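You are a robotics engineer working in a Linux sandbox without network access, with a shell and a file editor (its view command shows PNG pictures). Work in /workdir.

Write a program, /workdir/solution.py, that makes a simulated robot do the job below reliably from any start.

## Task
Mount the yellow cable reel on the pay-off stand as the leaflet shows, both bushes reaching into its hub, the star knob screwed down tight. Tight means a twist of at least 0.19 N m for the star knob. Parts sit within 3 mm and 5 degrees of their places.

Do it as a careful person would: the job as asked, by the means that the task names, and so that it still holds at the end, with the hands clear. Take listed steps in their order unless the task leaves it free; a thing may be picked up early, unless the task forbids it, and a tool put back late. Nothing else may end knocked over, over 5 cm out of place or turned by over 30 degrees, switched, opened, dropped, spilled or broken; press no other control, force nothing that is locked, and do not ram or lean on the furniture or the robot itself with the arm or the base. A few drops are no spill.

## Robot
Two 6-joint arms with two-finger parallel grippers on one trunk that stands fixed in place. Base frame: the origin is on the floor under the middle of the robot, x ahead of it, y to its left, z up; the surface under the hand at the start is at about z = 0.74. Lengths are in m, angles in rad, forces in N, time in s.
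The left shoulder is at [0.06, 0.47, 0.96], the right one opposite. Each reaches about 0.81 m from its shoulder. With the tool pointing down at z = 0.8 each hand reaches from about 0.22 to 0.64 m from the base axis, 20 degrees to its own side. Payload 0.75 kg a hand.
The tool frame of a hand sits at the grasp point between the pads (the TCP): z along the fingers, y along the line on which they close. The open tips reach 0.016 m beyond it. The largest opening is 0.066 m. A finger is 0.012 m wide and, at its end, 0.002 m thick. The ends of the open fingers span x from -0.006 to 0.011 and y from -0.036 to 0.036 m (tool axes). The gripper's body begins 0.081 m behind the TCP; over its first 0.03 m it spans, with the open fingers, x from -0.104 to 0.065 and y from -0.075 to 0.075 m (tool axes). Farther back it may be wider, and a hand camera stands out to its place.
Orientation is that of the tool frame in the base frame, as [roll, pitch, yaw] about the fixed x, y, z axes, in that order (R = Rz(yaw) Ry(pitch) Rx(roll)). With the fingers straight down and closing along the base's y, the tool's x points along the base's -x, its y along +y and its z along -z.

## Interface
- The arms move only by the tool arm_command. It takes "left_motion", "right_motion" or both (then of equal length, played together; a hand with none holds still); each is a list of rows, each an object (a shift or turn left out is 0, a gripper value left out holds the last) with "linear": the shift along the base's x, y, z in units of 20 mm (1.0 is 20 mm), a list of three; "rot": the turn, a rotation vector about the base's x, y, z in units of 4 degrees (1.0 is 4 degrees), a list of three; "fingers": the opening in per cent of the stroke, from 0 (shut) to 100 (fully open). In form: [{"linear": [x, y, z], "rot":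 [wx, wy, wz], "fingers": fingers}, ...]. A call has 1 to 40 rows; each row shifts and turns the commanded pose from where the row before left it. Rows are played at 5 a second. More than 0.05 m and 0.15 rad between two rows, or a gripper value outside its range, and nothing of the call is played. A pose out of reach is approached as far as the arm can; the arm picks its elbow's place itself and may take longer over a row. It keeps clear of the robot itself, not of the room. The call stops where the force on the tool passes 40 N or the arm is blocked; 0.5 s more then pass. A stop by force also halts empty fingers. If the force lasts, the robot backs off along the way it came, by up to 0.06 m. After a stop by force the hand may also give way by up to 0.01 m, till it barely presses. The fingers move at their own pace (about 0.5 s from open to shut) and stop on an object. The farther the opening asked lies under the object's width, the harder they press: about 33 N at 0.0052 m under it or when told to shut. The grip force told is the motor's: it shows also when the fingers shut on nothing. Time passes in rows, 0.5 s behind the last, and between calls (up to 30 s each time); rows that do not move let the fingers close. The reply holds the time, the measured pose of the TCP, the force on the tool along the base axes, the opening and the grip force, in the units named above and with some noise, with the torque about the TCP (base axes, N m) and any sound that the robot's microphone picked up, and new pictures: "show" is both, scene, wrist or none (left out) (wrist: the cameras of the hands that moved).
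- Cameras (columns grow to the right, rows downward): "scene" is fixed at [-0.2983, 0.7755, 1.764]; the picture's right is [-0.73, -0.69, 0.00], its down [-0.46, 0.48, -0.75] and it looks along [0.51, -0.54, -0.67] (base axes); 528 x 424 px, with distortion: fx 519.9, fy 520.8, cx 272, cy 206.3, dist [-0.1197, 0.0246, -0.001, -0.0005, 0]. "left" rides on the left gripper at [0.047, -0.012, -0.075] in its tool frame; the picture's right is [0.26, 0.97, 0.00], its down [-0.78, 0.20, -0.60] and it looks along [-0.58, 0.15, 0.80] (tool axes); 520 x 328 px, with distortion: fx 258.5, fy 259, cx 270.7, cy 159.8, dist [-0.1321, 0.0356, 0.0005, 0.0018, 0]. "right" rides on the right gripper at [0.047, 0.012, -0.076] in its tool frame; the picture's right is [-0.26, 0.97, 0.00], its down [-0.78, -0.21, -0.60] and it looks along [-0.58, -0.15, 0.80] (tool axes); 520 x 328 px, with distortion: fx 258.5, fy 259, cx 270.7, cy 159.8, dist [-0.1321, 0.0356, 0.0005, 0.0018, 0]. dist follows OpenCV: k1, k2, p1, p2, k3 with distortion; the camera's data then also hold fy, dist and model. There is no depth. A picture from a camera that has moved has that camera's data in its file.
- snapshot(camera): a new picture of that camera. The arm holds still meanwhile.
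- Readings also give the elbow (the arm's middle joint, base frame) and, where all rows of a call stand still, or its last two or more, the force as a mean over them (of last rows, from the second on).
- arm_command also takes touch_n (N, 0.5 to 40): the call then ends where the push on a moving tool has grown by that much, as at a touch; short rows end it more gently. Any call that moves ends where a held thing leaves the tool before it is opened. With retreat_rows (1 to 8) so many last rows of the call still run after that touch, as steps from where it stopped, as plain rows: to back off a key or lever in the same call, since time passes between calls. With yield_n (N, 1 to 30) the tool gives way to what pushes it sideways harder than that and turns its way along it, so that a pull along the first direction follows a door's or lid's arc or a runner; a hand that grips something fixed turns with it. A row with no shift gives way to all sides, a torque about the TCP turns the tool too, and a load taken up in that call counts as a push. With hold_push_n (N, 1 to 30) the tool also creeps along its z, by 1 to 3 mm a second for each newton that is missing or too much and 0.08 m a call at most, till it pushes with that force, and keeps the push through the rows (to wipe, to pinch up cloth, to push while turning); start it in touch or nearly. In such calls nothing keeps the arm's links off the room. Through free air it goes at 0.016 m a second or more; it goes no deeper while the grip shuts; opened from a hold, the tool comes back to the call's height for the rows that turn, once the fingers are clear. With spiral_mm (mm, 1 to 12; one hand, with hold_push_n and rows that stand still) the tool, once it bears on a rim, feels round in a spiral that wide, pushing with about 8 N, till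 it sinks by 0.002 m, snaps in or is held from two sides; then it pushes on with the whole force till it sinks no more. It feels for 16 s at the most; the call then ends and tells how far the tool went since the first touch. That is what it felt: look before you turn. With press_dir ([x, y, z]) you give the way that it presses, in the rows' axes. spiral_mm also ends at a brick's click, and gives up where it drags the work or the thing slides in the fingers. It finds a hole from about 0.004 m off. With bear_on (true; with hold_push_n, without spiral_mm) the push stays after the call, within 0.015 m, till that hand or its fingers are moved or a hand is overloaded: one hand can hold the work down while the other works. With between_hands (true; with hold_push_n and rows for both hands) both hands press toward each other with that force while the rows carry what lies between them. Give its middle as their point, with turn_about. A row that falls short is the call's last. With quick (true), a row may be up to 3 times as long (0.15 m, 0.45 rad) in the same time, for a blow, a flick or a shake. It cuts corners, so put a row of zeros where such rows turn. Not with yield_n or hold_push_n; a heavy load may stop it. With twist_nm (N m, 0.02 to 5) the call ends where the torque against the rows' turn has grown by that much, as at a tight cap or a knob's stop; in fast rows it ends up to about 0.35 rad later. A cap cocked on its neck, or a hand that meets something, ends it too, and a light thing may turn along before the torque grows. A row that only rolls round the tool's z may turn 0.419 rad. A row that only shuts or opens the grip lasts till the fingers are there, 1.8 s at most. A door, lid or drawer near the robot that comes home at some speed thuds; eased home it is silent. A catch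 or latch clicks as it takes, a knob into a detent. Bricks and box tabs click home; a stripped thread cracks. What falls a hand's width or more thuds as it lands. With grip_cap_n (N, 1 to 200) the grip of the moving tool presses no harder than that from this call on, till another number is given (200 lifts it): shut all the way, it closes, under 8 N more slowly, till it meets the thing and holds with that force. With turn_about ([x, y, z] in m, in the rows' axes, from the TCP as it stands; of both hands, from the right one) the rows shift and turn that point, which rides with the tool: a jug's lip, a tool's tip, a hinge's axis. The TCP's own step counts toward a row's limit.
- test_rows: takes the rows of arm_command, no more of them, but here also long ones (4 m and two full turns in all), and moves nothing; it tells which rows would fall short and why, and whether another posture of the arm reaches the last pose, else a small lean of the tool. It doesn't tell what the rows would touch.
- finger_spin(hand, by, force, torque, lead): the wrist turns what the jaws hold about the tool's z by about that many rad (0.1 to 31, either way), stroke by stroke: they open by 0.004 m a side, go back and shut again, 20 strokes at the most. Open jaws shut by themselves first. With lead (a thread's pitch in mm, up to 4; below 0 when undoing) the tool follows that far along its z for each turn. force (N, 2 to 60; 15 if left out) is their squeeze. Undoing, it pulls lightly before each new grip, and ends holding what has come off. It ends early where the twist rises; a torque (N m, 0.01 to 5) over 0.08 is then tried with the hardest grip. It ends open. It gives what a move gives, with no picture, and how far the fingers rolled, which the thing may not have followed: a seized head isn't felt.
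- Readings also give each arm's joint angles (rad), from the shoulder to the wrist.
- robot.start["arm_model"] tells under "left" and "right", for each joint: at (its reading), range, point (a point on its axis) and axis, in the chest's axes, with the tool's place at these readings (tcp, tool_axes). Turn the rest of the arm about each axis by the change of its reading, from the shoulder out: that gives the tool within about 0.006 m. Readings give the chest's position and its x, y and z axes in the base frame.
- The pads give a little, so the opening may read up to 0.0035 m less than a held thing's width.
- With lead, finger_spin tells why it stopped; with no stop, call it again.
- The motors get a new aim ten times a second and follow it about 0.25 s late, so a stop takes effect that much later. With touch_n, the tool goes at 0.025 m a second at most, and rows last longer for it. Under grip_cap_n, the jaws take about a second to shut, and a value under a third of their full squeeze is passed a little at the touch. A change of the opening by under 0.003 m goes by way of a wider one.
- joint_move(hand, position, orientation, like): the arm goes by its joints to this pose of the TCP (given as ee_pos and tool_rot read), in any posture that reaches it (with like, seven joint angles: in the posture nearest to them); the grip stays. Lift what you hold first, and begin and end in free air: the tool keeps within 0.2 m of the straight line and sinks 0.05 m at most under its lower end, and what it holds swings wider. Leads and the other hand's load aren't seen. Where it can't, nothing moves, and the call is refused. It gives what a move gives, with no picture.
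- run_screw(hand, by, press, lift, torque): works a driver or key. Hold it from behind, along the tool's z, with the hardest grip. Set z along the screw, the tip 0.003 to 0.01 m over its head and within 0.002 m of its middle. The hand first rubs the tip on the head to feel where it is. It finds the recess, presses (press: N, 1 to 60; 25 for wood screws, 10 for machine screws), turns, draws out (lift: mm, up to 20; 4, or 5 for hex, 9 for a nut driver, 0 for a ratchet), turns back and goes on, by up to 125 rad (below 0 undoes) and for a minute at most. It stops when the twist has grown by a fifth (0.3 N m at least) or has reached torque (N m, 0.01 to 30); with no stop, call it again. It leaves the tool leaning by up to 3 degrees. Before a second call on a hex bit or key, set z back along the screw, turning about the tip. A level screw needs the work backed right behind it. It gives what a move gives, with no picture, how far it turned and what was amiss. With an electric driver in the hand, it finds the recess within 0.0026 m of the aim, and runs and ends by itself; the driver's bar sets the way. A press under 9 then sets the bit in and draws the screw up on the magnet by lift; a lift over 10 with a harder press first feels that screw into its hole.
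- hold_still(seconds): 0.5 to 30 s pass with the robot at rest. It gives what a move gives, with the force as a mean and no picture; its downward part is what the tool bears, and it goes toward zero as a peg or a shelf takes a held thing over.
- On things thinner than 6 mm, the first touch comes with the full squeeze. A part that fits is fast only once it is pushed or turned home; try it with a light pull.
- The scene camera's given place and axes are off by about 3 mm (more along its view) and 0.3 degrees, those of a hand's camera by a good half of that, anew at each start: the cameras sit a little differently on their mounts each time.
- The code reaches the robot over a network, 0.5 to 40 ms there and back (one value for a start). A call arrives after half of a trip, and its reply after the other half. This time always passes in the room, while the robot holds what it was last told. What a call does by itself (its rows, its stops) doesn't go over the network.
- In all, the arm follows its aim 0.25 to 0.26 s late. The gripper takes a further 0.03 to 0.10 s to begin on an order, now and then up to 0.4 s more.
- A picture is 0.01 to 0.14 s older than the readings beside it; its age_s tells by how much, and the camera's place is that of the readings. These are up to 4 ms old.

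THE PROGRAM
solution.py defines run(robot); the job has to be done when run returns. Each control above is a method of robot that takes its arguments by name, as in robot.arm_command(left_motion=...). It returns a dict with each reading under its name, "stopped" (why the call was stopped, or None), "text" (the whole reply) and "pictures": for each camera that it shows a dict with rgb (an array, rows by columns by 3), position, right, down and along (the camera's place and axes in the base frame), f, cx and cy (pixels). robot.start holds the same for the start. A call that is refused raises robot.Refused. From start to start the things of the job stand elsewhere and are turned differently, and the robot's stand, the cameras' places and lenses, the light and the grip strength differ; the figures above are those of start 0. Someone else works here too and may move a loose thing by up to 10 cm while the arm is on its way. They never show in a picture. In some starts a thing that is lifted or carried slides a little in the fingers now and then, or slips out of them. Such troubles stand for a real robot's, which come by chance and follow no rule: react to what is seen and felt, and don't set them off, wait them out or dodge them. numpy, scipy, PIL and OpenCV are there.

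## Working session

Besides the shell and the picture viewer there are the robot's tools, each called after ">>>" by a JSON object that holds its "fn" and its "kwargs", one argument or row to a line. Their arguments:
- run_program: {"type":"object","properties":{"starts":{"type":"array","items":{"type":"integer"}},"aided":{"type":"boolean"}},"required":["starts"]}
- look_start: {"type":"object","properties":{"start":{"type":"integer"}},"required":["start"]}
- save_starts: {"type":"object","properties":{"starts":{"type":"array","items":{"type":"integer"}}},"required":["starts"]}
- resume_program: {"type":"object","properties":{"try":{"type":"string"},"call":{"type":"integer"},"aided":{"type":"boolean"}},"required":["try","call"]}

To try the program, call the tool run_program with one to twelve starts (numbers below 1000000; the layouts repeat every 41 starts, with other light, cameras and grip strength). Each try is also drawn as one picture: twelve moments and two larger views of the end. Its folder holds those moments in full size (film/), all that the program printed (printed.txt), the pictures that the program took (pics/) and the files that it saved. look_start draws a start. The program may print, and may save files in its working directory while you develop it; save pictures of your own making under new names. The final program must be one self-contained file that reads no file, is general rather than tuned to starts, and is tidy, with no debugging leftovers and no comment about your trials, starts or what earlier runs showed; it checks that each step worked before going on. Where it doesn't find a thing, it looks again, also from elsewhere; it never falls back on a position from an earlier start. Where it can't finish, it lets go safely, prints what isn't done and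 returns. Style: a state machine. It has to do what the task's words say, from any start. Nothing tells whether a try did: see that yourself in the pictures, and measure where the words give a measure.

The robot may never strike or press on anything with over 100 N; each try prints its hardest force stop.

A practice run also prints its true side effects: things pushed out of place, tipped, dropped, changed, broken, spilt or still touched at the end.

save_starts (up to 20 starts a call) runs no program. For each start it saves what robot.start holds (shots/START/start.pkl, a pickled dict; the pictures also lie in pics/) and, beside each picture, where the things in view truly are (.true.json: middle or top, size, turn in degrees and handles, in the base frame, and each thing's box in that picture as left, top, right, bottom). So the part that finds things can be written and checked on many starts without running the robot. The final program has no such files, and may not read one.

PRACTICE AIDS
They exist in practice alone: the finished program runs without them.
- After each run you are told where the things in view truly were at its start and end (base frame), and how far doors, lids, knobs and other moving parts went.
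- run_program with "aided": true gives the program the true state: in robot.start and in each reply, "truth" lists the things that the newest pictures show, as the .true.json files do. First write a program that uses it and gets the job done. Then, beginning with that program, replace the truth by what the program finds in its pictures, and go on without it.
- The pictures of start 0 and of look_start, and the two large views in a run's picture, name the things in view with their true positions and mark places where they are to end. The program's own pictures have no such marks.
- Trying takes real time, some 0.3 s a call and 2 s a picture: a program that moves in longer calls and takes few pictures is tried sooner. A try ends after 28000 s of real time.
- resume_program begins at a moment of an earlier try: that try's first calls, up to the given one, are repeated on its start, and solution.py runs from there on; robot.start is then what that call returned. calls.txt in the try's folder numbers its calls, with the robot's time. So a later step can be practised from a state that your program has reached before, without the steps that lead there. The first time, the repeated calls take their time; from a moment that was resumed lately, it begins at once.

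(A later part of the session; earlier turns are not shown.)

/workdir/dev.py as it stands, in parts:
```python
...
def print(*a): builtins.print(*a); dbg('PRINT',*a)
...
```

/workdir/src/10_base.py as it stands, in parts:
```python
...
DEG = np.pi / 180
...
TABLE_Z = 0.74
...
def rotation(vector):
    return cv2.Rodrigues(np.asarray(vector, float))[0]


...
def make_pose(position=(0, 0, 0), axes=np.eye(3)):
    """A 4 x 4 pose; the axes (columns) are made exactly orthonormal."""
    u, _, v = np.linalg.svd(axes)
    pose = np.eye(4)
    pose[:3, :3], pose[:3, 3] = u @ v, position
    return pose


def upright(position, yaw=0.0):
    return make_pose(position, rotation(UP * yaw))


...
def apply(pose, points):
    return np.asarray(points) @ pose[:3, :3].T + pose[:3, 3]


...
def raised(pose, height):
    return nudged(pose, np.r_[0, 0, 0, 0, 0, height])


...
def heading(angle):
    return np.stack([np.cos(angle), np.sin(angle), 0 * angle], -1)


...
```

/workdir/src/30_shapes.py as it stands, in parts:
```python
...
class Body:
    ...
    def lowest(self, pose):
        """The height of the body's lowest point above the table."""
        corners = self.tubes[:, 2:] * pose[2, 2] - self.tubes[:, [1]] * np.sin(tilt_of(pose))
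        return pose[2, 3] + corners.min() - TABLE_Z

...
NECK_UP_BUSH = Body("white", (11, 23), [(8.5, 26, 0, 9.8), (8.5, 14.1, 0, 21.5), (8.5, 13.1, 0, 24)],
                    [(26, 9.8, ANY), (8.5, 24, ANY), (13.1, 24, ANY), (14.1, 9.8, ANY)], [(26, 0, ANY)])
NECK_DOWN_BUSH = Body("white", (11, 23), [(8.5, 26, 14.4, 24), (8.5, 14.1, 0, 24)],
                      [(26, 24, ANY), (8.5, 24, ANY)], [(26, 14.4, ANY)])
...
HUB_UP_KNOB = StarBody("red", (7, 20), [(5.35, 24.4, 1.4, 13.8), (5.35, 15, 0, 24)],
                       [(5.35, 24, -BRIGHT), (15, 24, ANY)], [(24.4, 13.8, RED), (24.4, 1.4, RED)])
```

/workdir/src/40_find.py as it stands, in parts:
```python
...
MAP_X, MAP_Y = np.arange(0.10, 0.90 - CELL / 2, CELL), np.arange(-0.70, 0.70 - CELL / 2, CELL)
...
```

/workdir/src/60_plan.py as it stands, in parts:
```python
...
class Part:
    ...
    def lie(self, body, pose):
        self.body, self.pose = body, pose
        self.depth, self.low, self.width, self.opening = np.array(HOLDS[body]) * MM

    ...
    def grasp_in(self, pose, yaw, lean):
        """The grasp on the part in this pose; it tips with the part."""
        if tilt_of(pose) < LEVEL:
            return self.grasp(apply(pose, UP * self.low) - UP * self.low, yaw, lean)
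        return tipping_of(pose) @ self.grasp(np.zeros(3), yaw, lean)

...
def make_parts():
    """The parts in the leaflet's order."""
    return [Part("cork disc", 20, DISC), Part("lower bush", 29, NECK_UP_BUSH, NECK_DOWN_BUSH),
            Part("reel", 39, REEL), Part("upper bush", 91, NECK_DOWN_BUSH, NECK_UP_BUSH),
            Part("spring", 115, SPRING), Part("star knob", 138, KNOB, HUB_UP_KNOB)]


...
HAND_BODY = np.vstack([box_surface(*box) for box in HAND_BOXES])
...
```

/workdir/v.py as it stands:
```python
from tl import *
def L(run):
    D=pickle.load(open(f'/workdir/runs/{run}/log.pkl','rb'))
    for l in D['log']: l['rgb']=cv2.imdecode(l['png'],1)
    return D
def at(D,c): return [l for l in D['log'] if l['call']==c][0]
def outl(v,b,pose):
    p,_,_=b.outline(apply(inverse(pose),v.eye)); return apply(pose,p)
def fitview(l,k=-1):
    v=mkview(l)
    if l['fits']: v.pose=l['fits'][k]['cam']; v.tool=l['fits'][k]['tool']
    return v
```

```bash
cd /workdir; for s in 0 3; do echo == $s; grep -v "^   \[[0-9]*\] {" runs/042_start$s/dbg.txt | sed -n '/TASK/,$p' | grep -v "CHOOSE\|APPROACH$\|PICK$\|PUT_DOWN$" | cut -c1-190; done
```

```text
== 0
TASK end None after 1
    plan lower bush right lean 50 turn 60 cost 8.7 at [ 0.455 -0.201  0.74 ] stop (array([ 0.46 , -0.265,  0.767]), 100, -90)
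    45 approach lower s0.94 n141 d[ 0.2  5.7 -2.7] r[ 0.1 -0.  -0. ] at[  47.9 -322.4   -2.7] tilt0.1 true [0.446, -0.204, 0.752] t0 y-19.0
    49 grip w27.6 F [-4.5 -1.7  2.9]
    51 look_in_hand lower s0.86 n95 d[-0.2  0.4  0.3] r[-0.7  0.3  0. ] at[  48.  -322.1   27.1] tilt0.6 true [0.446, -0.203, 0.782] t0 y-18.0
    55 look_in_hand lower s0.69 n79 d[-0.   0.1 -0.4] r[-1.5 -0.8  0.5] at[  49.2 -386.3   58. ] tilt98.3 true [0.452, -0.277, 0.8] t99 y-149.0
    55 look_in_hand lower s0.46 n56 d[-1.5  3.  -1. ] r[ 3.3  1.9 -0.7] at[  47.7 -383.4   57.5] tilt103.8 true [0.452, -0.277, 0.8] t99 y-149.0
    65 SPACE upper n3 s0.95 t6 at[ 0.453 -0.309  0.749] 11s true [0.444, -0.312, 0.752] t180 y174.0
    65 SPACE lower n3 s0.43 t103 at[ 0.446 -0.302  0.752] 15s true [0.444, -0.312, 0.752] t180 y174.0
TASK end 1 after 1
    plan lower bush right lean 50 turn -60 cost 8.6 at [ 0.453 -0.309  0.74 ] stop (array([ 0.46 , -0.265,  0.77 ]), 100, -90)
    68 approach upper s0.98 n95 d[ 3.8 -4.9 -2.7] r[-0.2  0.1  0. ] at[  47.5 -432.5   -2.7] tilt0.2 true [0.444, -0.312, 0.752] t180 y174.0
    75 grip w50.5 F [-1.9 -0.7  1.7]
    77 look_in_hand upper s0.92 n76 d[0.6 1.8 0.6] r[0.6 0.3 0. ] at[  48.7 -429.8   27.2] tilt0.8 true [0.446, -0.309, 0.781] t179 y174.0
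    81 look_in_hand upper s0.93 n77 d[-0.3  0.4 -1. ] r[-0.5 -0.3  0. ] at[  53.3 -385.2   60.6] tilt99.7 true [0.456, -0.276, 0.802] t80 y-140.0
    92 SPACE lower n3 s0.35 t79 at[ 0.449 -0.253  0.75 ] 14s true [0.431, -0.243, 0.752] t180 y171.0
    92 SPACE upper n3 s0.83 t8 at[ 0.44  -0.243  0.751] 9s true [0.431, -0.243, 0.752] t180 y171.0
    plan lower bush right lean 60 turn 100 cost 10.2 at [ 0.441 -0.244  0.742] stop (array([ 0.46 , -0.265,  0.773]), 110, -90)
    95 approach upper s0.17 n16 d[0.1 0.1 0. ] r[ 0. -0.  0.] at[  41.9 -376.1    2. ] tilt8.1 true [0.431, -0.243, 0.752] t180 y171.0
    95 approach upper s0.98 n96 d[-9.4 13.8 -4.8] r[6.7 5.4 0. ] at[  32.5 -362.3   -2.7] tilt0.6 true [0.431, -0.243, 0.752] t180 y171.0
    95 approach upper s0.25 n24 d[-4.2  4.2 -4.3] r[-1.1 -1.7  0.1] at[  31.8 -362.    -2.3] tilt10.0 true [0.431, -0.243, 0.752] t180 y171.0
    98 grip w49.5 F [-0.6 -0.7  2.6]
    100 look_in_hand upper s0.97 n76 d[ 2.  -1.8  0.7] r[-0.2 -0.2 -0. ] at[  33.6 -364.4   26.1] tilt0.4 true [0.431, -0.243, 0.78] t180 y172.0
    104 look_in_hand upper s0.91 n73 d[ 0.9  2.1 -1. ] r[0.6 0.3 0. ] at[  55.  -382.5   63.3] tilt110.8 true [0.456, -0.274, 0.802] t70 y48.0
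    114 SPACE lower n3 s0.90 t1 at[ 0.476 -0.299  0.748] 14s true [0.467, -0.301, 0.752] t0 y74.0
    114 SPACE upper n3 s0.70 t1 at[ 0.475 -0.3    0.735] 9s true [0.467, -0.301, 0.752] t0 y74.0
TASK end 1 after 2
    plan star knob right lean 50 turn -41 cost 8.8 at [ 0.536 -0.138  0.74 ] stop (array([ 0.535, -0.415,  0.768]), 100, 90)
    117 approach knob s0.89 n84 d[ 3.8 -0.9 -1.6] r[-0.  -0.2  1.3] at[ 128.8 -259.6   -1.6] tilt0.2 true [0.528, -0.14, 0.752] t0 y-21.0
    124 grip w46.5 F [-1.9 -1.2  1.7]
    126 look_in_hand knob s0.79 n64 d[1.3 0.8 0.4] r[-0.1 -1.9 -1. ] at[ 130.7 -259.9   25.3] tilt2.1 true [0.529, -0.14, 0.779] t0 y-21.0
    130 look_in_hand knob s0.86 n69 d[ 0.  -0.1  0. ] r[-0.2  1.  -0. ] at[ 130.4 -538.1   60.4] tilt100.0 true [0.527, -0.406, 0.8] t102 y-28.0
    141 SPACE knob^ n3 s0.34 t95 at[ 0.535 -0.434  0.753] 37s true [0.529, -0.447, 0.752] t0 y71.0
    141 SPACE knob n3 s0.26 t73 at[ 0.519 -0.433  0.764] 31s true [0.529, -0.447, 0.752] t0 y71.0
141 t338 SEARCH
    152 SPACE knob^ n3 s0.60 t6 at[ 0.537 -0.445  0.757] 39s true [0.529, -0.447, 0.752] t0 y71.0
    152 SPACE knob n3 s0.97 t0 at[ 0.537 -0.445  0.748] 25s true [0.529, -0.447, 0.752] t0 y71.0
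    plan star knob right lean 50 turn -67 cost 11.0 at [ 0.537 -0.445  0.736] stop (array([ 0.55 , -0.43 ,  0.768]), 100, 90)
    155 approach knob s0.69 n61 d[-1.2  2.7  1. ] r[ 0.  -0.  -1.1] at[ 131.1 -566.5   -3. ] tilt0.0 true [0.529, -0.447, 0.752] t0 y71.0
    155 approach knob s0.89 n79 d[-0.2 -0.4  0.4] r[-2.3  0.1  0.1] at[ 130.9 -566.8   -2.6] tilt2.3 true [0.529, -0.447, 0.752] t0 y71.0
    155 approach knob s0.89 n78 d[-0.9  0.4  1.3] r[-2.3 -0.  -0.5] at[ 131.  -567.    -2.7] tilt2.3 true [0.529, -0.447, 0.752] t0 y71.0
    160 grip w46.3 F [-3.4 -2.1  1.9]
    162 look_in_hand knob s0.79 n65 d[0.9 1.4 0.1] r[-0.4  0.1 -0.2] at[ 132.8 -564.7   25.9] tilt2.4 true [0.531, -0.445, 0.781] t0 y71.0
    166 look_in_hand knob s0.93 n74 d[-0.  -0.3 -0.4] r[ 0.  -0.9  0.1] at[ 141.7 -555.    59.5] tilt100.4 true [0.539, -0.423, 0.799] t103 y171.0
    177 SPACE knob^ n3 s0.34 t82 at[ 0.556 -0.451  0.754] 37s true [0.546, -0.464, 0.752] t0 y-133.0
    177 SPACE knob n3 s0.25 t88 at[ 0.557 -0.45   0.751] 30s true [0.546, -0.464, 0.752] t0 y-133.0
177 t462 SEARCH
    188 SPACE knob^ n3 s0.61 t5 at[ 0.553 -0.463  0.757] 40s true [0.546, -0.464, 0.752] t0 y-133.0
    188 SPACE knob n3 s0.97 t1 at[ 0.554 -0.463  0.748] 32s true [0.546, -0.464, 0.752] t0 y-133.0
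    plan star knob right lean 50 turn -59 cost 9.2 at [ 0.554 -0.463  0.74 ] stop (array([ 0.535, -0.43 ,  0.768]), 100, 90)
    191 approach knob s0.64 n57 d[ 1.6 -2.8 -1.1] r[-0.1 -0.1  4.2] at[ 146.5 -580.5   -1.1] tilt0.1 true [0.546, -0.464, 0.752] t0 y-133.0
    191 approach knob s0.91 n86 d[ 1.6 -4.1 -1.4] r[-1.6 -0.4  5.8] at[ 148.2 -584.6   -2.5] tilt1.8 true [0.546, -0.464, 0.752] t0 y-133.0
    191 approach knob s0.93 n87 d[-0.3  0.6 -2.5] r[-1.7 -0.5  0.3] at[ 148.2 -584.7   -2.5] tilt1.8 true [0.546, -0.464, 0.752] t0 y-133.0
    194 grip w46.4 F [-4.5 -1.2  2.7]
    196 look_in_hand knob s0.79 n64 d[ 0.4  1.  -0.1] r[-0.2 -0.1 -1.1] at[ 148.9 -583.1   26.9] tilt1.7 true [0.546, -0.463, 0.782] t0 y-133.0
    200 look_in_hand knob s0.83 n68 d[ 0.1 -0.   0.3] r[-0.5  2.1 -0. ] at[ 128.8 -555.6   61.1] tilt100.4 true [0.526, -0.424, 0.801] t103 y1.0
    210 SPACE knob^ n3 s0.20 t74 at[ 0.535 -0.447  0.76 ] 41s true [0.529, -0.473, 0.752] t0 y8.0
    210 SPACE knob n3 s0.23 t61 at[ 0.524 -0.448  0.758] 31s true [0.529, -0.473, 0.752] t0 y8.0
210 t589 SEARCH
    221 SPACE knob^ n3 s0.64 t5 at[ 0.537 -0.472  0.756] 37s true [0.529, -0.473, 0.752] t0 y8.0
    221 SPACE knob n3 s0.98 t1 at[ 0.537 -0.472  0.748] 31s true [0.529, -0.473, 0.752] t0 y8.0
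    plan star knob right lean 50 turn 54 cost 10.9 at [ 0.537 -0.472  0.736] stop (array([ 0.55 , -0.43 ,  0.768]), 100, 90)
    224 approach knob s0.73 n66 d[-2.5 -2.9  1.6] r[ 0.1 -0.1 -2.8] at[ 130.4 -594.2   -2.9] tilt0.1 true [0.529, -0.473, 0.752] t0 y8.0
    224 approach knob s0.87 n77 d[ 0.  -0.4  0.4] r[ 0.7 -1.5 -0.1] at[ 130.4 -594.5   -2.5] tilt1.8 true [0.529, -0.473, 0.752] t0 y8.0
    224 approach knob s0.87 n77 d[-1.1  0.   1.6] r[ 1.2 -1.4 -1.3] at[ 130.9 -593.7   -2.8] tilt1.9 true [0.529, -0.473, 0.752] t0 y8.0
    230 grip w46.6 F [-3.7  0.9  1.9]
    232 look_in_hand knob s0.84 n69 d[-0.5  0.2 -0.1] r[ 0.9 -0.4  0.9] at[ 130.5 -594.4   26.9] tilt2.6 true [0.529, -0.473, 0.782] t1 y8.0
    236 look_in_hand knob s0.88 n74 d[-0.  -0.2 -0.2] r[ 0.1  0.1 -0. ] at[ 142.  -553.6   58.2] tilt100.3 true [0.539, -0.422, 0.798] t103 y-10.0
    247 SPACE knob^ n3 s0.41 t94 at[ 0.559 -0.444  0.753] 39s true [0.551, -0.457, 0.752] t0 y61.0
    247 SPACE knob n3 s0.33 t78 at[ 0.548 -0.448  0.76 ] 33s true [0.551, -0.457, 0.752] t0 y61.0
247 t711 SEARCH
    258 SPACE knob^ n3 s0.59 t4 at[ 0.559 -0.456  0.756] 24s true [0.551, -0.457, 0.752] t0 y61.0
    258 SPACE knob n3 s0.95 t1 at[ 0.56  -0.456  0.748] 20s true [0.551, -0.457, 0.752] t0 y61.0
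    plan star knob right lean 50 turn 74 cost 11.4 at [ 0.56  -0.456  0.736] stop (array([ 0.55 , -0.43 ,  0.768]), 100, 90)
    261 approach knob s0.77 n72 d[-1.  -3.1  1.4] r[ 0.2 -0.1  0.6] at[ 152.8 -578.6   -3. ] tilt0.2 true [0.551, -0.457, 0.752] t0 y61.0
    261 approach knob s0.88 n83 d[0.2 0.7 0. ] r[ 1.6 -0.4 -0.1] at[ 153.  -577.8   -3. ] tilt1.8 true [0.551, -0.457, 0.752] t0 y61.0
    261 approach knob s0.88 n83 d[-1.5  0.1  1.4] r[ 1.8 -0.5  0.5] at[ 153.  -577.8   -3. ] tilt1.8 true [0.551, -0.457, 0.752] t0 y61.0
    264 grip w46.4 F [-0.2 -1.1  4. ]
    266 look_in_hand knob s0.72 n58 d[ 1.1 -0.6  0. ] r[ 0.2 -0.7  0.7] at[ 154.  -578.7   25.1] tilt2.2 true [0.552, -0.457, 0.78] t0 y60.0
    270 look_in_hand knob s0.75 n45 d[ 0.2  0.6 -1.6] r[-5.8  1.3 -0.4] at[ 143.8 -551.5   56.9] tilt105.8 true [0.541, -0.417, 0.797] t103 y-35.0
    280 SPACE knob^ n3 s0.26 t90 at[ 0.547 -0.45   0.769] 24s true [0.547, -0.468, 0.752] t0 y88.0
    280 SPACE knob n3 s0.28 t67 at[ 0.55  -0.446  0.75 ] 19s true [0.547, -0.468, 0.752] t0 y88.0
280 t834 SEARCH
    291 SPACE knob^ n3 s0.60 t8 at[ 0.555 -0.467  0.757] 25s true [0.547, -0.468, 0.752] t0 y88.0
    291 SPACE knob n3 s0.97 t0 at[ 0.555 -0.467  0.748] 19s true [0.547, -0.468, 0.752] t0 y88.0
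    plan star knob right lean 50 turn 73 cost 9.5 at [ 0.555 -0.467  0.74 ] stop (array([ 0.535, -0.43 ,  0.768]), 100, 90)
    294 approach knob s0.77 n69 d[ 2.1  4.3 -2.1] r[ 0.1 -0.2 -2.8] at[ 148.2 -591.6   -2.1] tilt0.2 true [0.547, -0.468, 0.752] t0 y88.0
    294 approach knob s0.86 n76 d[ 0.9  2.  -0.6] r[ 1.5 -0.9  1.7] at[ 149.1 -589.5   -2.7] tilt1.9 true [0.547, -0.468, 0.752] t0 y88.0
    294 approach knob s0.88 n78 d[-0.9 -0.1 -2.8] r[ 1.7 -0.9 -0.8] at[ 149.1 -589.4   -2.8] tilt1.9 true [0.547, -0.468, 0.752] t0 y88.0
    301 grip w46.4 F [-3.4 -0.2  1. ]
    303 look_in_hand knob s0.78 n64 d[-0.3 -0.8 -0.1] r[ 0.4 -0.5 -0.5] at[ 149.8 -590.6   25.8] tilt2.4 true [0.549, -0.469, 0.781] t0 y88.0
    307 look_in_hand knob s0.91 n73 d[ 0.  -1.4 -1.1] r[ 2.3 -0.5  0.1] at[ 127.6 -554.1   58.3] tilt98.1 true [0.525, -0.422, 0.799] t101 y-140.0
    318 SPACE knob^ n3 s0.72 t86 at[ 0.541 -0.423  0.763] 23s true [0.534, -0.424, 0.765] t90 y-176.0
    318 SPACE knob n3 s0.74 t87 at[ 0.542 -0.422  0.763] 18s true [0.534, -0.424, 0.765] t90 y-176.0
    plan star knob right lean -45 turn 80 cost 9.1 at [ 0.541 -0.411  0.764] stop (array([ 0.25, -0.01,  0.74]), 0, -80)
    321 approach knob s0.58 n79 d[-0.1  2.1 -1.9] r[0.1 0.  1.1] at[ 135.2 -534.8   22.4] tilt86.5 true [0.534, -0.424, 0.765] t90 y-176.0
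    321 approach knob s0.87 n117 d[-0.1  2.2 -0.8] r[3.5 3.8 0.3] at[ 135.1 -532.6   21.6] tilt90.1 true [0.534, -0.424, 0.765] t90 y-176.0
    321 approach knob s0.87 n117 d[-0.8  0.5 -2.7] r[3.6 3.8 1.4] at[ 135.1 -532.6   21.6] tilt90.1 true [0.534, -0.424, 0.765] t90 y-176.0
    326 grip w27.6 F [ 4.  -0.7  0.1]
    328 look_in_hand knob s0.85 n62 d[-0.9  2.6  3.5] r[10.8  4.2 -1.9] at[ 134.7 -530.    53.1] tilt101.4 true [0.533, -0.42, 0.794] t77 y160.0
    332 look_in_hand knob s0.92 n65 d[ 0.1  0.3 -0. ] r[ 0.6 -0.5  0. ] at[-158.5 -134.6   35.2] tilt1.2 true [0.238, -0.015, 0.787] t177 y145.0
TASK end 5 after 7
    plan star knob left lean 45 turn -50 cost 7.8 at [ 0.251 -0.006  0.74 ] stop (array([0.49 , 0.605, 0.766]), 95, 90)
    341 approach knob s0.86 n98 d[-0.5 -1.1 -0.7] r[-0.1  0.  -0.2] at[-154.8 -131.9   -0.7] tilt0.1 true [0.244, -0.01, 0.752] t180 y145.0
    347 grip w29.5 F [-0.6  2.6  7.2]
    349 look_in_hand knob s0.76 n68 d[ 1.3 -0.9  0.3] r[-0.1  0.1 -0.4] at[-155.  -129.8   24. ] tilt0.3 true [0.244, -0.009, 0.777] t179 y145.0
    353 look_in_hand knob s0.87 n81 d[-0.1 -0.1 -0.7] r[ 1.8 -5.4  0.3] at[ 81.8 479.8  56.7] tilt94.6 true [0.478, 0.609, 0.801] t85 y18.0
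    364 SPACE knob n3 s0.75 t88 at[0.493 0.615 0.762] 19s true [0.487, 0.611, 0.765] t90 y18.0
    364 SPACE knob^ n3 s0.75 t91 at[0.493 0.615 0.763] 23s true [0.487, 0.611, 0.765] t90 y18.0
    plan star knob left lean -45 turn 98 cost 11.1 at [0.489 0.627 0.764] stop (array([0.49 , 0.605, 0.74 ]), 0, -60)
    367 approach knob s0.84 n88 d[-1.3  5.2 -3.7] r[ 0.2  0.1 -0.6] at[ 84.9 503.8  20.3] tilt88.1 true [0.487, 0.611, 0.765] t90 y18.0
    373 grip w46.6 F [2.7 0.4 0.5]
    375 look_in_hand knob s0.87 n83 d[-0.4  0.2  0.9] r[2.5 2.3 2.1] at[ 85.1 504.2  50.2] tilt91.2 true [0.487, 0.613, 0.794] t90 y18.0
    379 look_in_hand knob s0.73 n68 d[-0.1  0.  -0.2] r[-1.4 -1.1  0.3] at[ 80.3 483.6  32.2] tilt1.7 true [0.478, 0.603, 0.788] t1 y-149.0
TASK end 5 after 2
end t1143 [('disc', [0.437, -0.039, 0.744], 0), ('bush', [0.467, -0.301, 0.752], 0), ('reel', [0.462, 0.325, 0.773], 0), ('bush', [0.331, -0.103, 0.752], 180), ('spring', [0.261, 0.135, 0.75
== 3
TASK end None after 1
    plan lower bush right lean 50 turn 60 cost 8.7 at [ 0.458 -0.481  0.74 ] stop (array([ 0.505, -0.535,  0.767]), 100, 90)
    44 approach lower s0.94 n142 d[-1.2 -1.5  1. ] r[ 0.1 -0.1 -0. ] at[ -84.3 -403.6    1. ] tilt0.1 true [0.46, -0.483, 0.752] t0 y21.0
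    47 grip w27.6 F [-4.1  1.3  3.4]
    49 look_in_hand lower s0.79 n103 d[ 1.  -1.2 -0.1] r[-0.8  0.7 -0. ] at[ -82.8 -404.6   31. ] tilt0.8 true [0.462, -0.484, 0.782] t0 y21.0
    53 look_in_hand lower s0.83 n107 d[-0.   0.2  0.4] r[ 0.3 -0.1 -0.1] at[ -42.6 -461.3   59.2] tilt100.4 true [0.505, -0.529, 0.798] t100 y-19.0
    63 SPACE upper n3 s0.71 t15 at[ 0.51  -0.494  0.753] 10s true [0.508, -0.496, 0.752] t180 y-69.0
    63 SPACE lower n3 s0.40 t103 at[ 0.506 -0.503  0.754] 12s true [0.508, -0.496, 0.752] t180 y-69.0
    plan lower bush right lean -15 turn -70 cost 3.9 at [ 0.511 -0.497  0.744] stop (array([ 0.505, -0.535,  0.74 ]), 0, 0)
    66 approach upper s0.58 n47 d[ 0.1 -0.6 -2.3] r[-0.  0. -0.] at[ -35.8 -422.3    1.4] tilt15.3 true [0.508, -0.496, 0.752] t180 y-69.0
    66 approach upper s0.68 n55 d[-0.1 -0.3 -1.2] r[ 0.3  0.5 -0.1] at[ -36.  -422.6    0.1] tilt14.8 true [0.508, -0.496, 0.752] t180 y-69.0
    66 approach upper s0.66 n54 d[-1.5 -1.4 -3.3] r[ 0.3  0.5 -0.1] at[ -36.  -422.5    0.4] tilt14.9 true [0.508, -0.496, 0.752] t180 y-69.0
    72 grip w50.7 F [-0.2 -0.5  4.5]
    74 look_in_hand upper s0.79 n67 d[-1.7  5.1 -0.2] r[13.9  3.1  0.2] at[ -37.8 -416.8   28.5] tilt1.1 true [0.508, -0.495, 0.781] t179 y-69.0
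    78 look_in_hand upper s0.92 n79 d[-0.1  0.4  0.1] r[ 0.7  0.1 -0. ] at[ -45.  -457.4   32.2] tilt1.4 true [0.5, -0.537, 0.784] t178 y-4.0
TASK end 1 after 2
    plan lower bush right lean 50 turn 60 cost 8.6 at [ 0.506 -0.535  0.74 ] stop (array([ 0.505, -0.535,  0.77 ]), 100, 90)
    85 approach upper s0.95 n94 d[-1.1 -1.4  0.9] r[ 0.2 -0.3  0. ] at[ -38.8 -458.7    0.9] tilt0.3 true [0.505, -0.538, 0.752] t180 y-4.0
    88 grip w50.7 F [-4.3  2.2  3.1]
    90 look_in_hand upper s0.95 n79 d[ 0.6 -1.4  0.5] r[-0.8  0.1 -0. ] at[ -37.7 -461.1   30.9] tilt0.8 true [0.507, -0.54, 0.781] t179 y-3.0
    94 look_in_hand upper s0.87 n71 d[-0.  -0.3 -0.9] r[ 1.1 -0.1  0.1] at[ -43.7 -461.8   60.3] tilt99.2 true [0.504, -0.53, 0.799] t80 y-16.0
    104 SPACE lower n3 s0.36 t102 at[ 0.51  -0.554  0.756] 9s true [0.512, -0.568, 0.752] t180 y40.0
    104 SPACE upper n3 s0.30 t55 at[ 0.507 -0.553  0.754] 7s true [0.512, -0.568, 0.752] t180 y40.0
104 t224 SEARCH
    115 SPACE lower n3 s0.46 t5 at[ 0.513 -0.565  0.766] 13s true [0.512, -0.568, 0.752] t180 y40.0
    115 SPACE upper n3 s0.94 t1 at[ 0.514 -0.564  0.752] 10s true [0.512, -0.568, 0.752] t180 y40.0
    plan lower bush right lean 50 turn -60 cost 8.6 at [ 0.514 -0.564  0.74 ] stop (array([ 0.505, -0.535,  0.77 ]), 100, 90)
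    118 approach upper s0.94 n91 d[0.2 0.7 0.4] r[-0.1 -0.2  0. ] at[ -34.5 -490.1    0.4] tilt0.2 true [0.512, -0.568, 0.752] t180 y40.0
    121 grip w50.0 F [-4.9 -0.1  2.9]
    123 look_in_hand upper s0.81 n66 d[0.9 0.8 0.6] r[ 0.5 -0.8  0. ] at[ -32.7 -489.    30.5] tilt1.4 true [0.514, -0.568, 0.781] t179 y39.0
    127 look_in_hand upper s0.86 n69 d[-0.  -0.3 -0.2] r[ 0.5 -0.   0.2] at[ -43.1 -461.8   61.2] tilt99.6 true [0.505, -0.53, 0.8] t80 y168.0
    137 SPACE lower n3 s0.33 t98 at[ 0.479 -0.552  0.759] 15s true [0.486, -0.565, 0.752] t180 y179.0
    137 SPACE upper n3 s0.93 t3 at[ 0.487 -0.56   0.754] 8s true [0.486, -0.565, 0.752] t180 y179.0
    plan lower bush right lean 50 turn 60 cost 8.6 at [ 0.487 -0.56   0.74 ] stop (array([ 0.505, -0.535,  0.77 ]), 100, 90)
    140 approach upper s0.95 n94 d[-0.6 -0.6  0.7] r[ 0.2 -0.3  0. ] at[ -58.2 -485.3    0.7] tilt0.4 true [0.486, -0.565, 0.752] t180 y179.0
    143 grip w49.8 F [-5.   3.1  4.6]
    145 look_in_hand upper s0.87 n71 d[ 0.6 -1.6  0.6] r[-0.7 -0.2 -0. ] at[ -57.9 -487.9   30.1] tilt0.8 true [0.487, -0.566, 0.781] t179 y179.0
    149 look_in_hand upper s0.88 n73 d[-0.3 -1.1 -3.3] r[ 4.8 -0.8 -0.5] at[ -42.6 -461.2   57.8] tilt95.5 true [0.505, -0.528, 0.798] t84 y166.0
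    159 SPACE lower n3 s0.31 t83 at[ 0.501 -0.553  0.755] 14s true [0.499, -0.571, 0.752] t180 y-148.0
    159 SPACE upper n3 s0.30 t64 at[ 0.493 -0.554  0.753] 10s true [0.499, -0.571, 0.752] t180 y-148.0
159 t394 SEARCH
    170 SPACE lower n3 s0.43 t1 at[ 0.5   -0.567  0.768] 14s true [0.499, -0.571, 0.752] t180 y-148.0
    170 SPACE upper n3 s0.93 t1 at[ 0.501 -0.567  0.752] 9s true [0.499, -0.571, 0.752] t180 y-148.0
    plan lower bush right lean 50 turn 60 cost 8.6 at [ 0.501 -0.567  0.74 ] stop (array([ 0.505, -0.535,  0.77 ]), 100, 90)
    173 approach upper s0.96 n94 d[-1.2 -1.2  0.8] r[ 0.2 -0.3  0. ] at[ -45.5 -491.3    0.8] tilt0.4 true [0.499, -0.571, 0.752] t180 y-148.0
    177 grip w49.3 F [-2.4  1.7  3. ]
    179 look_in_hand upper s0.94 n75 d[ 0.5 -1.6  0.4] r[-0.4  0.2 -0. ] at[ -44.8 -493.    30.4] tilt0.4 true [0.5, -0.572, 0.781] t180 y-148.0
    183 look_in_hand upper s0.87 n69 d[-0.  -0.2 -0.3] r[ 0.7 -0.1  0.1] at[ -43.7 -461.    59.5] tilt99.8 true [0.504, -0.528, 0.799] t80 y139.0
    193 SPACE lower n3 s0.31 t50 at[ 0.5   -0.552  0.746] 14s true [0.502, -0.563, 0.752] t180 y-113.0
    193 SPACE upper n3 s0.66 t18 at[ 0.505 -0.557  0.753] 9s true [0.502, -0.563, 0.752] t180 y-113.0
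    plan lower bush right lean 60 turn -120 cost 9.3 at [ 0.507 -0.555  0.744] stop (array([ 0.505, -0.535,  0.773]), 110, 90)
    196 approach upper s0.19 n18 d[-0.6  0.5 -0. ] r[ 0. -0.  0.] at[ -35.2 -472.4    4.3] tilt17.9 true [0.502, -0.563, 0.752] t180 y-113.0
    196 approach upper s0.27 n26 d[-3.5 -4.2 -3.6] r[-0.9  0.7 -0. ] at[ -38.7 -476.6    0.7] tilt16.8 true [0.502, -0.563, 0.752] t180 y-113.0
    196 approach upper s0.32 n31 d[-7.  -5.4 -4.7] r[0.2 0.9 0.2] at[ -44.9 -483.9   -0.4] tilt17.4 true [0.502, -0.563, 0.752] t180 y-113.0
PRINT Trouble: the lower bush is not where it was.
196 t534 RECOVER
199 t538 SEARCH
    plan lower bush right lean 50 turn 60 cost 8.6 at [ 0.504 -0.559  0.74 ] stop (array([ 0.505, -0.535,  0.77 ]), 100, 90)
    206 approach upper s0.94 n92 d[-1.1 -0.8  0.9] r[ 0.2 -0.3 -0. ] at[ -42.1 -483.9    0.9] tilt0.3 true [0.502, -0.563, 0.752] t180 y-113.0
    209 grip w49.3 F [-4.   4.1  2. ]
    211 look_in_hand upper s0.94 n76 d[ 1.4 -1.9  0.3] r[-0.6  0.2 -0. ] at[ -40.7 -485.8   30.9] tilt0.5 true [0.504, -0.565, 0.782] t179 y-114.0
   [stop 212] stopped in row 7 (right hand): the held thing left the tool; the commanded pose is now the measured one
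PRINT Trouble: the right arm was stopped: stopped in row 7 (right hand): the held thing left the tool; the commanded pose is now the measured one.
212 t564 RECOVER
215 t567 SEARCH
    226 SPACE lower n3 s0.45 t4 at[ 0.538 -0.556  0.766] 16s true [0.536, -0.56, 0.752] t180 y-91.0
    226 SPACE upper n3 s0.93 t2 at[ 0.538 -0.556  0.752] 10s true [0.536, -0.56, 0.752] t180 y-91.0
    plan lower bush right lean 50 turn 50 cost 8.4 at [ 0.538 -0.556  0.74 ] stop (array([ 0.505, -0.535,  0.77 ]), 100, 90)
    229 approach upper s0.94 n92 d[-1.5 -0.8  0.9] r[ 0.1 -0.3 -0. ] at[  -8.  -480.4    0.9] tilt0.3 true [0.536, -0.56, 0.752] t180 y-91.0
    232 grip w49.7 F [-3.2  2.7  3.2]
    234 look_in_hand upper s0.87 n70 d[ 1.4 -2.   0.5] r[-0.7 -0.1 -0. ] at[  -6.2 -483.8   31.1] tilt0.7 true [0.539, -0.562, 0.782] t179 y-92.0
    238 look_in_hand upper s0.79 n64 d[0.  0.3 0.7] r[ 0. -0. -0.] at[ -42.8 -460.9   61. ] tilt100.6 true [0.505, -0.529, 0.799] t80 y1.0
    248 SPACE lower n3 s0.41 t104 at[ 0.484 -0.551  0.758] 13s true [0.489, -0.564, 0.752] t180 y-38.0
    248 SPACE upper n3 s0.93 t3 at[ 0.49  -0.56   0.753] 8s true [0.489, -0.564, 0.752] t180 y-38.0
    plan lower bush right lean 50 turn -60 cost 8.6 at [ 0.49 -0.56  0.74] stop (array([ 0.505, -0.535,  0.77 ]), 100, 90)
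    251 approach upper s0.95 n95 d[0.  0.1 0.2] r[-0.1 -0.2  0. ] at[ -57.6 -486.     0.2] tilt0.2 true [0.489, -0.564, 0.752] t180 y-38.0
    257 grip w50.7 F [-1.8 -0.2  1.6]
    259 look_in_hand upper s0.94 n76 d[0.6 1.6 0.5] r[ 0.5 -0.   0. ] at[ -55.8 -483.5   31. ] tilt0.6 true [0.491, -0.562, 0.782] t180 y-37.0
    263 look_in_hand upper s0.90 n72 d[-0.3 -0.3 -0.2] r[ 0.5 -0.1  0.1] at[ -43.6 -462.    61.1] tilt99.8 true [0.504, -0.53, 0.8] t80 y-174.0
    273 SPACE lower n3 s0.40 t105 at[ 0.504 -0.551  0.758] 16s true [0.508, -0.564, 0.752] t180 y132.0
    273 SPACE upper n3 s0.92 t5 at[ 0.509 -0.559  0.754] 10s true [0.508, -0.564, 0.752] t180 y132.0
TASK end 1 after 8
    plan star knob right lean 50 turn -58 cost 9.2 at [ 0.61  -0.432  0.74 ] stop (array([ 0.445, -0.7  ,  0.768]), 100, -90)
    276 approach knob s0.78 n73 d[-1.1  2.1  1. ] r[-0.2 -0.   1.6] at[  59.1 -359.7    1. ] tilt0.2 true [0.606, -0.439, 0.752] t0 y52.0
    276 approach knob s0.86 n81 d[ 0.6 -0.7 -0.1] r[-1.2 -0.9 -0.2] at[  59.7 -360.4    1. ] tilt1.7 true [0.606, -0.439, 0.752] t0 y52.0
    276 approach knob s0.86 n81 d[-5.4 -4.1  1. ] r[-1.3 -1.   1.4] at[  59.7 -360.4    1. ] tilt1.7 true [0.606, -0.439, 0.752] t0 y52.0
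    plan star knob right lean 50 turn -56 cost 8.9 at [ 0.605 -0.437  0.741] stop (array([ 0.445, -0.7  ,  0.768]), 100, -90)
    280 approach knob s0.88 n81 d[ 0.  -0.2 -0. ] r[ 0.  -0.   0.2] at[  59.5 -359.7    0.9] tilt1.7 true [0.606, -0.439, 0.752] t0 y52.0
    283 grip w46.5 F [-5.4 -2.1  4. ]
    285 look_in_hand knob s0.78 n63 d[0.1 1.2 0.4] r[-0.5 -0.7 -0.1] at[  60.  -357.7   28.7] tilt2.3 true [0.607, -0.438, 0.779] t0 y52.0
    289 look_in_hand knob s0.79 n64 d[ 0.7  1.2 -1.9] r[-3.4  0.4 -0.6] at[-101.2 -617.4   54.8] tilt97.3 true [0.439, -0.706, 0.792] t98 y-32.0
    299 SPACE knob^ n3 s0.20 t54 at[ 0.464 -0.737  0.744] 41s true [0.216, -0.195, 0.025] t90 y105.0
    299 SPACE knob n3 s0.44 t64 at[ 0.442 -0.736  0.75 ] 31s true [0.216, -0.195, 0.025] t90 y105.0
299 t797 SEARCH
PRINT The star knob is nowhere to be seen.
343 t905 GIVE_UP
PRINT Not done: cork disc, lower bush, reel, upper bush, spring, star knob.
end t905 [('disc', [0.405, -0.222, 0.744], 0), ('bush', [0.508, -0.564, 0.752], 180), ('reel', [0.525, 0.138, 0.773], 0), ('bush', [0.54, -0.219, 0.752], 180), ('spring', [0.401, -0.368, 0.7
```

```bash
cd /workdir; export MALLOC_TRIM_THRESHOLD_=1000000000 MALLOC_MMAP_THRESHOLD_=1000000000; cat > /tmp/t.py <<'E'
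from v import *
# hand clearance over the table for take and put
for idx,b in((3,NECK_UP_BUSH),(1,NECK_DOWN_BUSH),(5,HUB_UP_KNOB)):
    p=make_parts()[idx]; p.lie(b,upright([0,0,TABLE_Z]))
    for lean in (-55,-50,-48,-45,-40,45,50,55,60):
        t=p.grasp_in(p.pose,0,lean*DEG); row=['%5.1f |'%(1e3*(apply(t,HAND_BODY)[:,2].min()-TABLE_Z))]
        for tilt in(95,100,105,108,110,115):
            q=make_pose([0,0,TABLE_Z],rotation(heading(np.pi/2)*np.sign(lean)*tilt*DEG)); q=raised(q,-b.lowest(q))
            row.append('%5.1f'%(1e3*(apply(p.grasp_in(q,0,lean*DEG),HAND_BODY)[:,2].min()-TABLE_Z)))
        print(idx,lean,*row)
D=L('042_start3'); c=[v for k,v in D['check'].items() if k[1]=='choose'][0]
top=np.unpackbits(c['top']).reshape(len(MAP_X),-1)>0
print(MAP_X[top.any(1)][[0,-1]],MAP_Y[top.any(0)][[0,-1]])
E
python /tmp/t.py
```

```text
3 -55 -10.8 |  40.2  30.9  21.3  15.5  11.6   1.8
3 -50   2.8 |  32.0  22.6  13.0   7.2   3.3  -6.3
3 -48   8.3 |  28.6  19.2   9.7   3.9   0.1  -9.5
3 -45  16.4 |  23.6  14.3   4.8  -1.0  -4.8 -14.3
3 -40  30.1 |  15.4   6.0  -3.3  -8.9 -12.7 -21.9
3 45  25.9 |   8.9  -5.6 -20.0 -28.6 -34.3 -48.4
3 50  17.5 |  22.5   7.9  -6.8 -15.6 -21.4 -35.9
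3 55   9.1 |  36.1  21.4   6.6  -2.3  -8.2 -23.0
3 60   0.6 |  49.5  35.0  20.2  11.3   5.3  -9.7
1 -55 -10.3 |  41.4  33.3  24.9  19.8  16.3   7.6
1 -50   3.3 |  33.2  25.0  16.6  11.5   8.0  -0.6
1 -48   8.8 |  29.8  21.6  13.2   8.2   4.8  -3.8
1 -45  16.9 |  24.8  16.6   8.3   3.3  -0.1  -8.5
1 -40  30.6 |  16.5   8.4   0.2  -4.7  -8.0 -16.1
1 45  26.4 |  10.1  -3.2 -16.5 -24.4 -29.6 -42.6
1 50  18.0 |  23.7  10.2  -3.3 -11.4 -16.7 -30.1
1 55   9.6 |  37.2  23.8  10.2   2.0  -3.5 -17.2
1 60   1.1 |  50.7  37.4  23.8  15.5  10.0  -3.9
5 -55  -7.0 |  38.7  29.4  19.8  14.1  10.2   0.4
5 -50   6.6 |  30.4  21.0  11.5   5.8   1.9  -7.7
5 -48  12.1 |  27.1  17.7   8.2   2.5  -1.4 -10.9
5 -45  20.2 |  22.1  12.7   3.3  -2.4  -6.2 -15.6
5 -40  33.9 |  13.8   4.5  -4.8 -10.4 -14.1 -23.3
5 45  29.7 |   7.4  -7.1 -21.5 -30.1 -35.8 -49.7
5 50  21.3 |  20.9   6.3  -8.3 -17.1 -22.9 -37.3
5 55  12.9 |  34.5  19.9   5.1  -3.7  -9.6 -24.3
5 60   4.4 |  48.0  33.5  18.7   9.8   3.9 -11.1
[0.305  0.8975] [-0.7    0.535]
```

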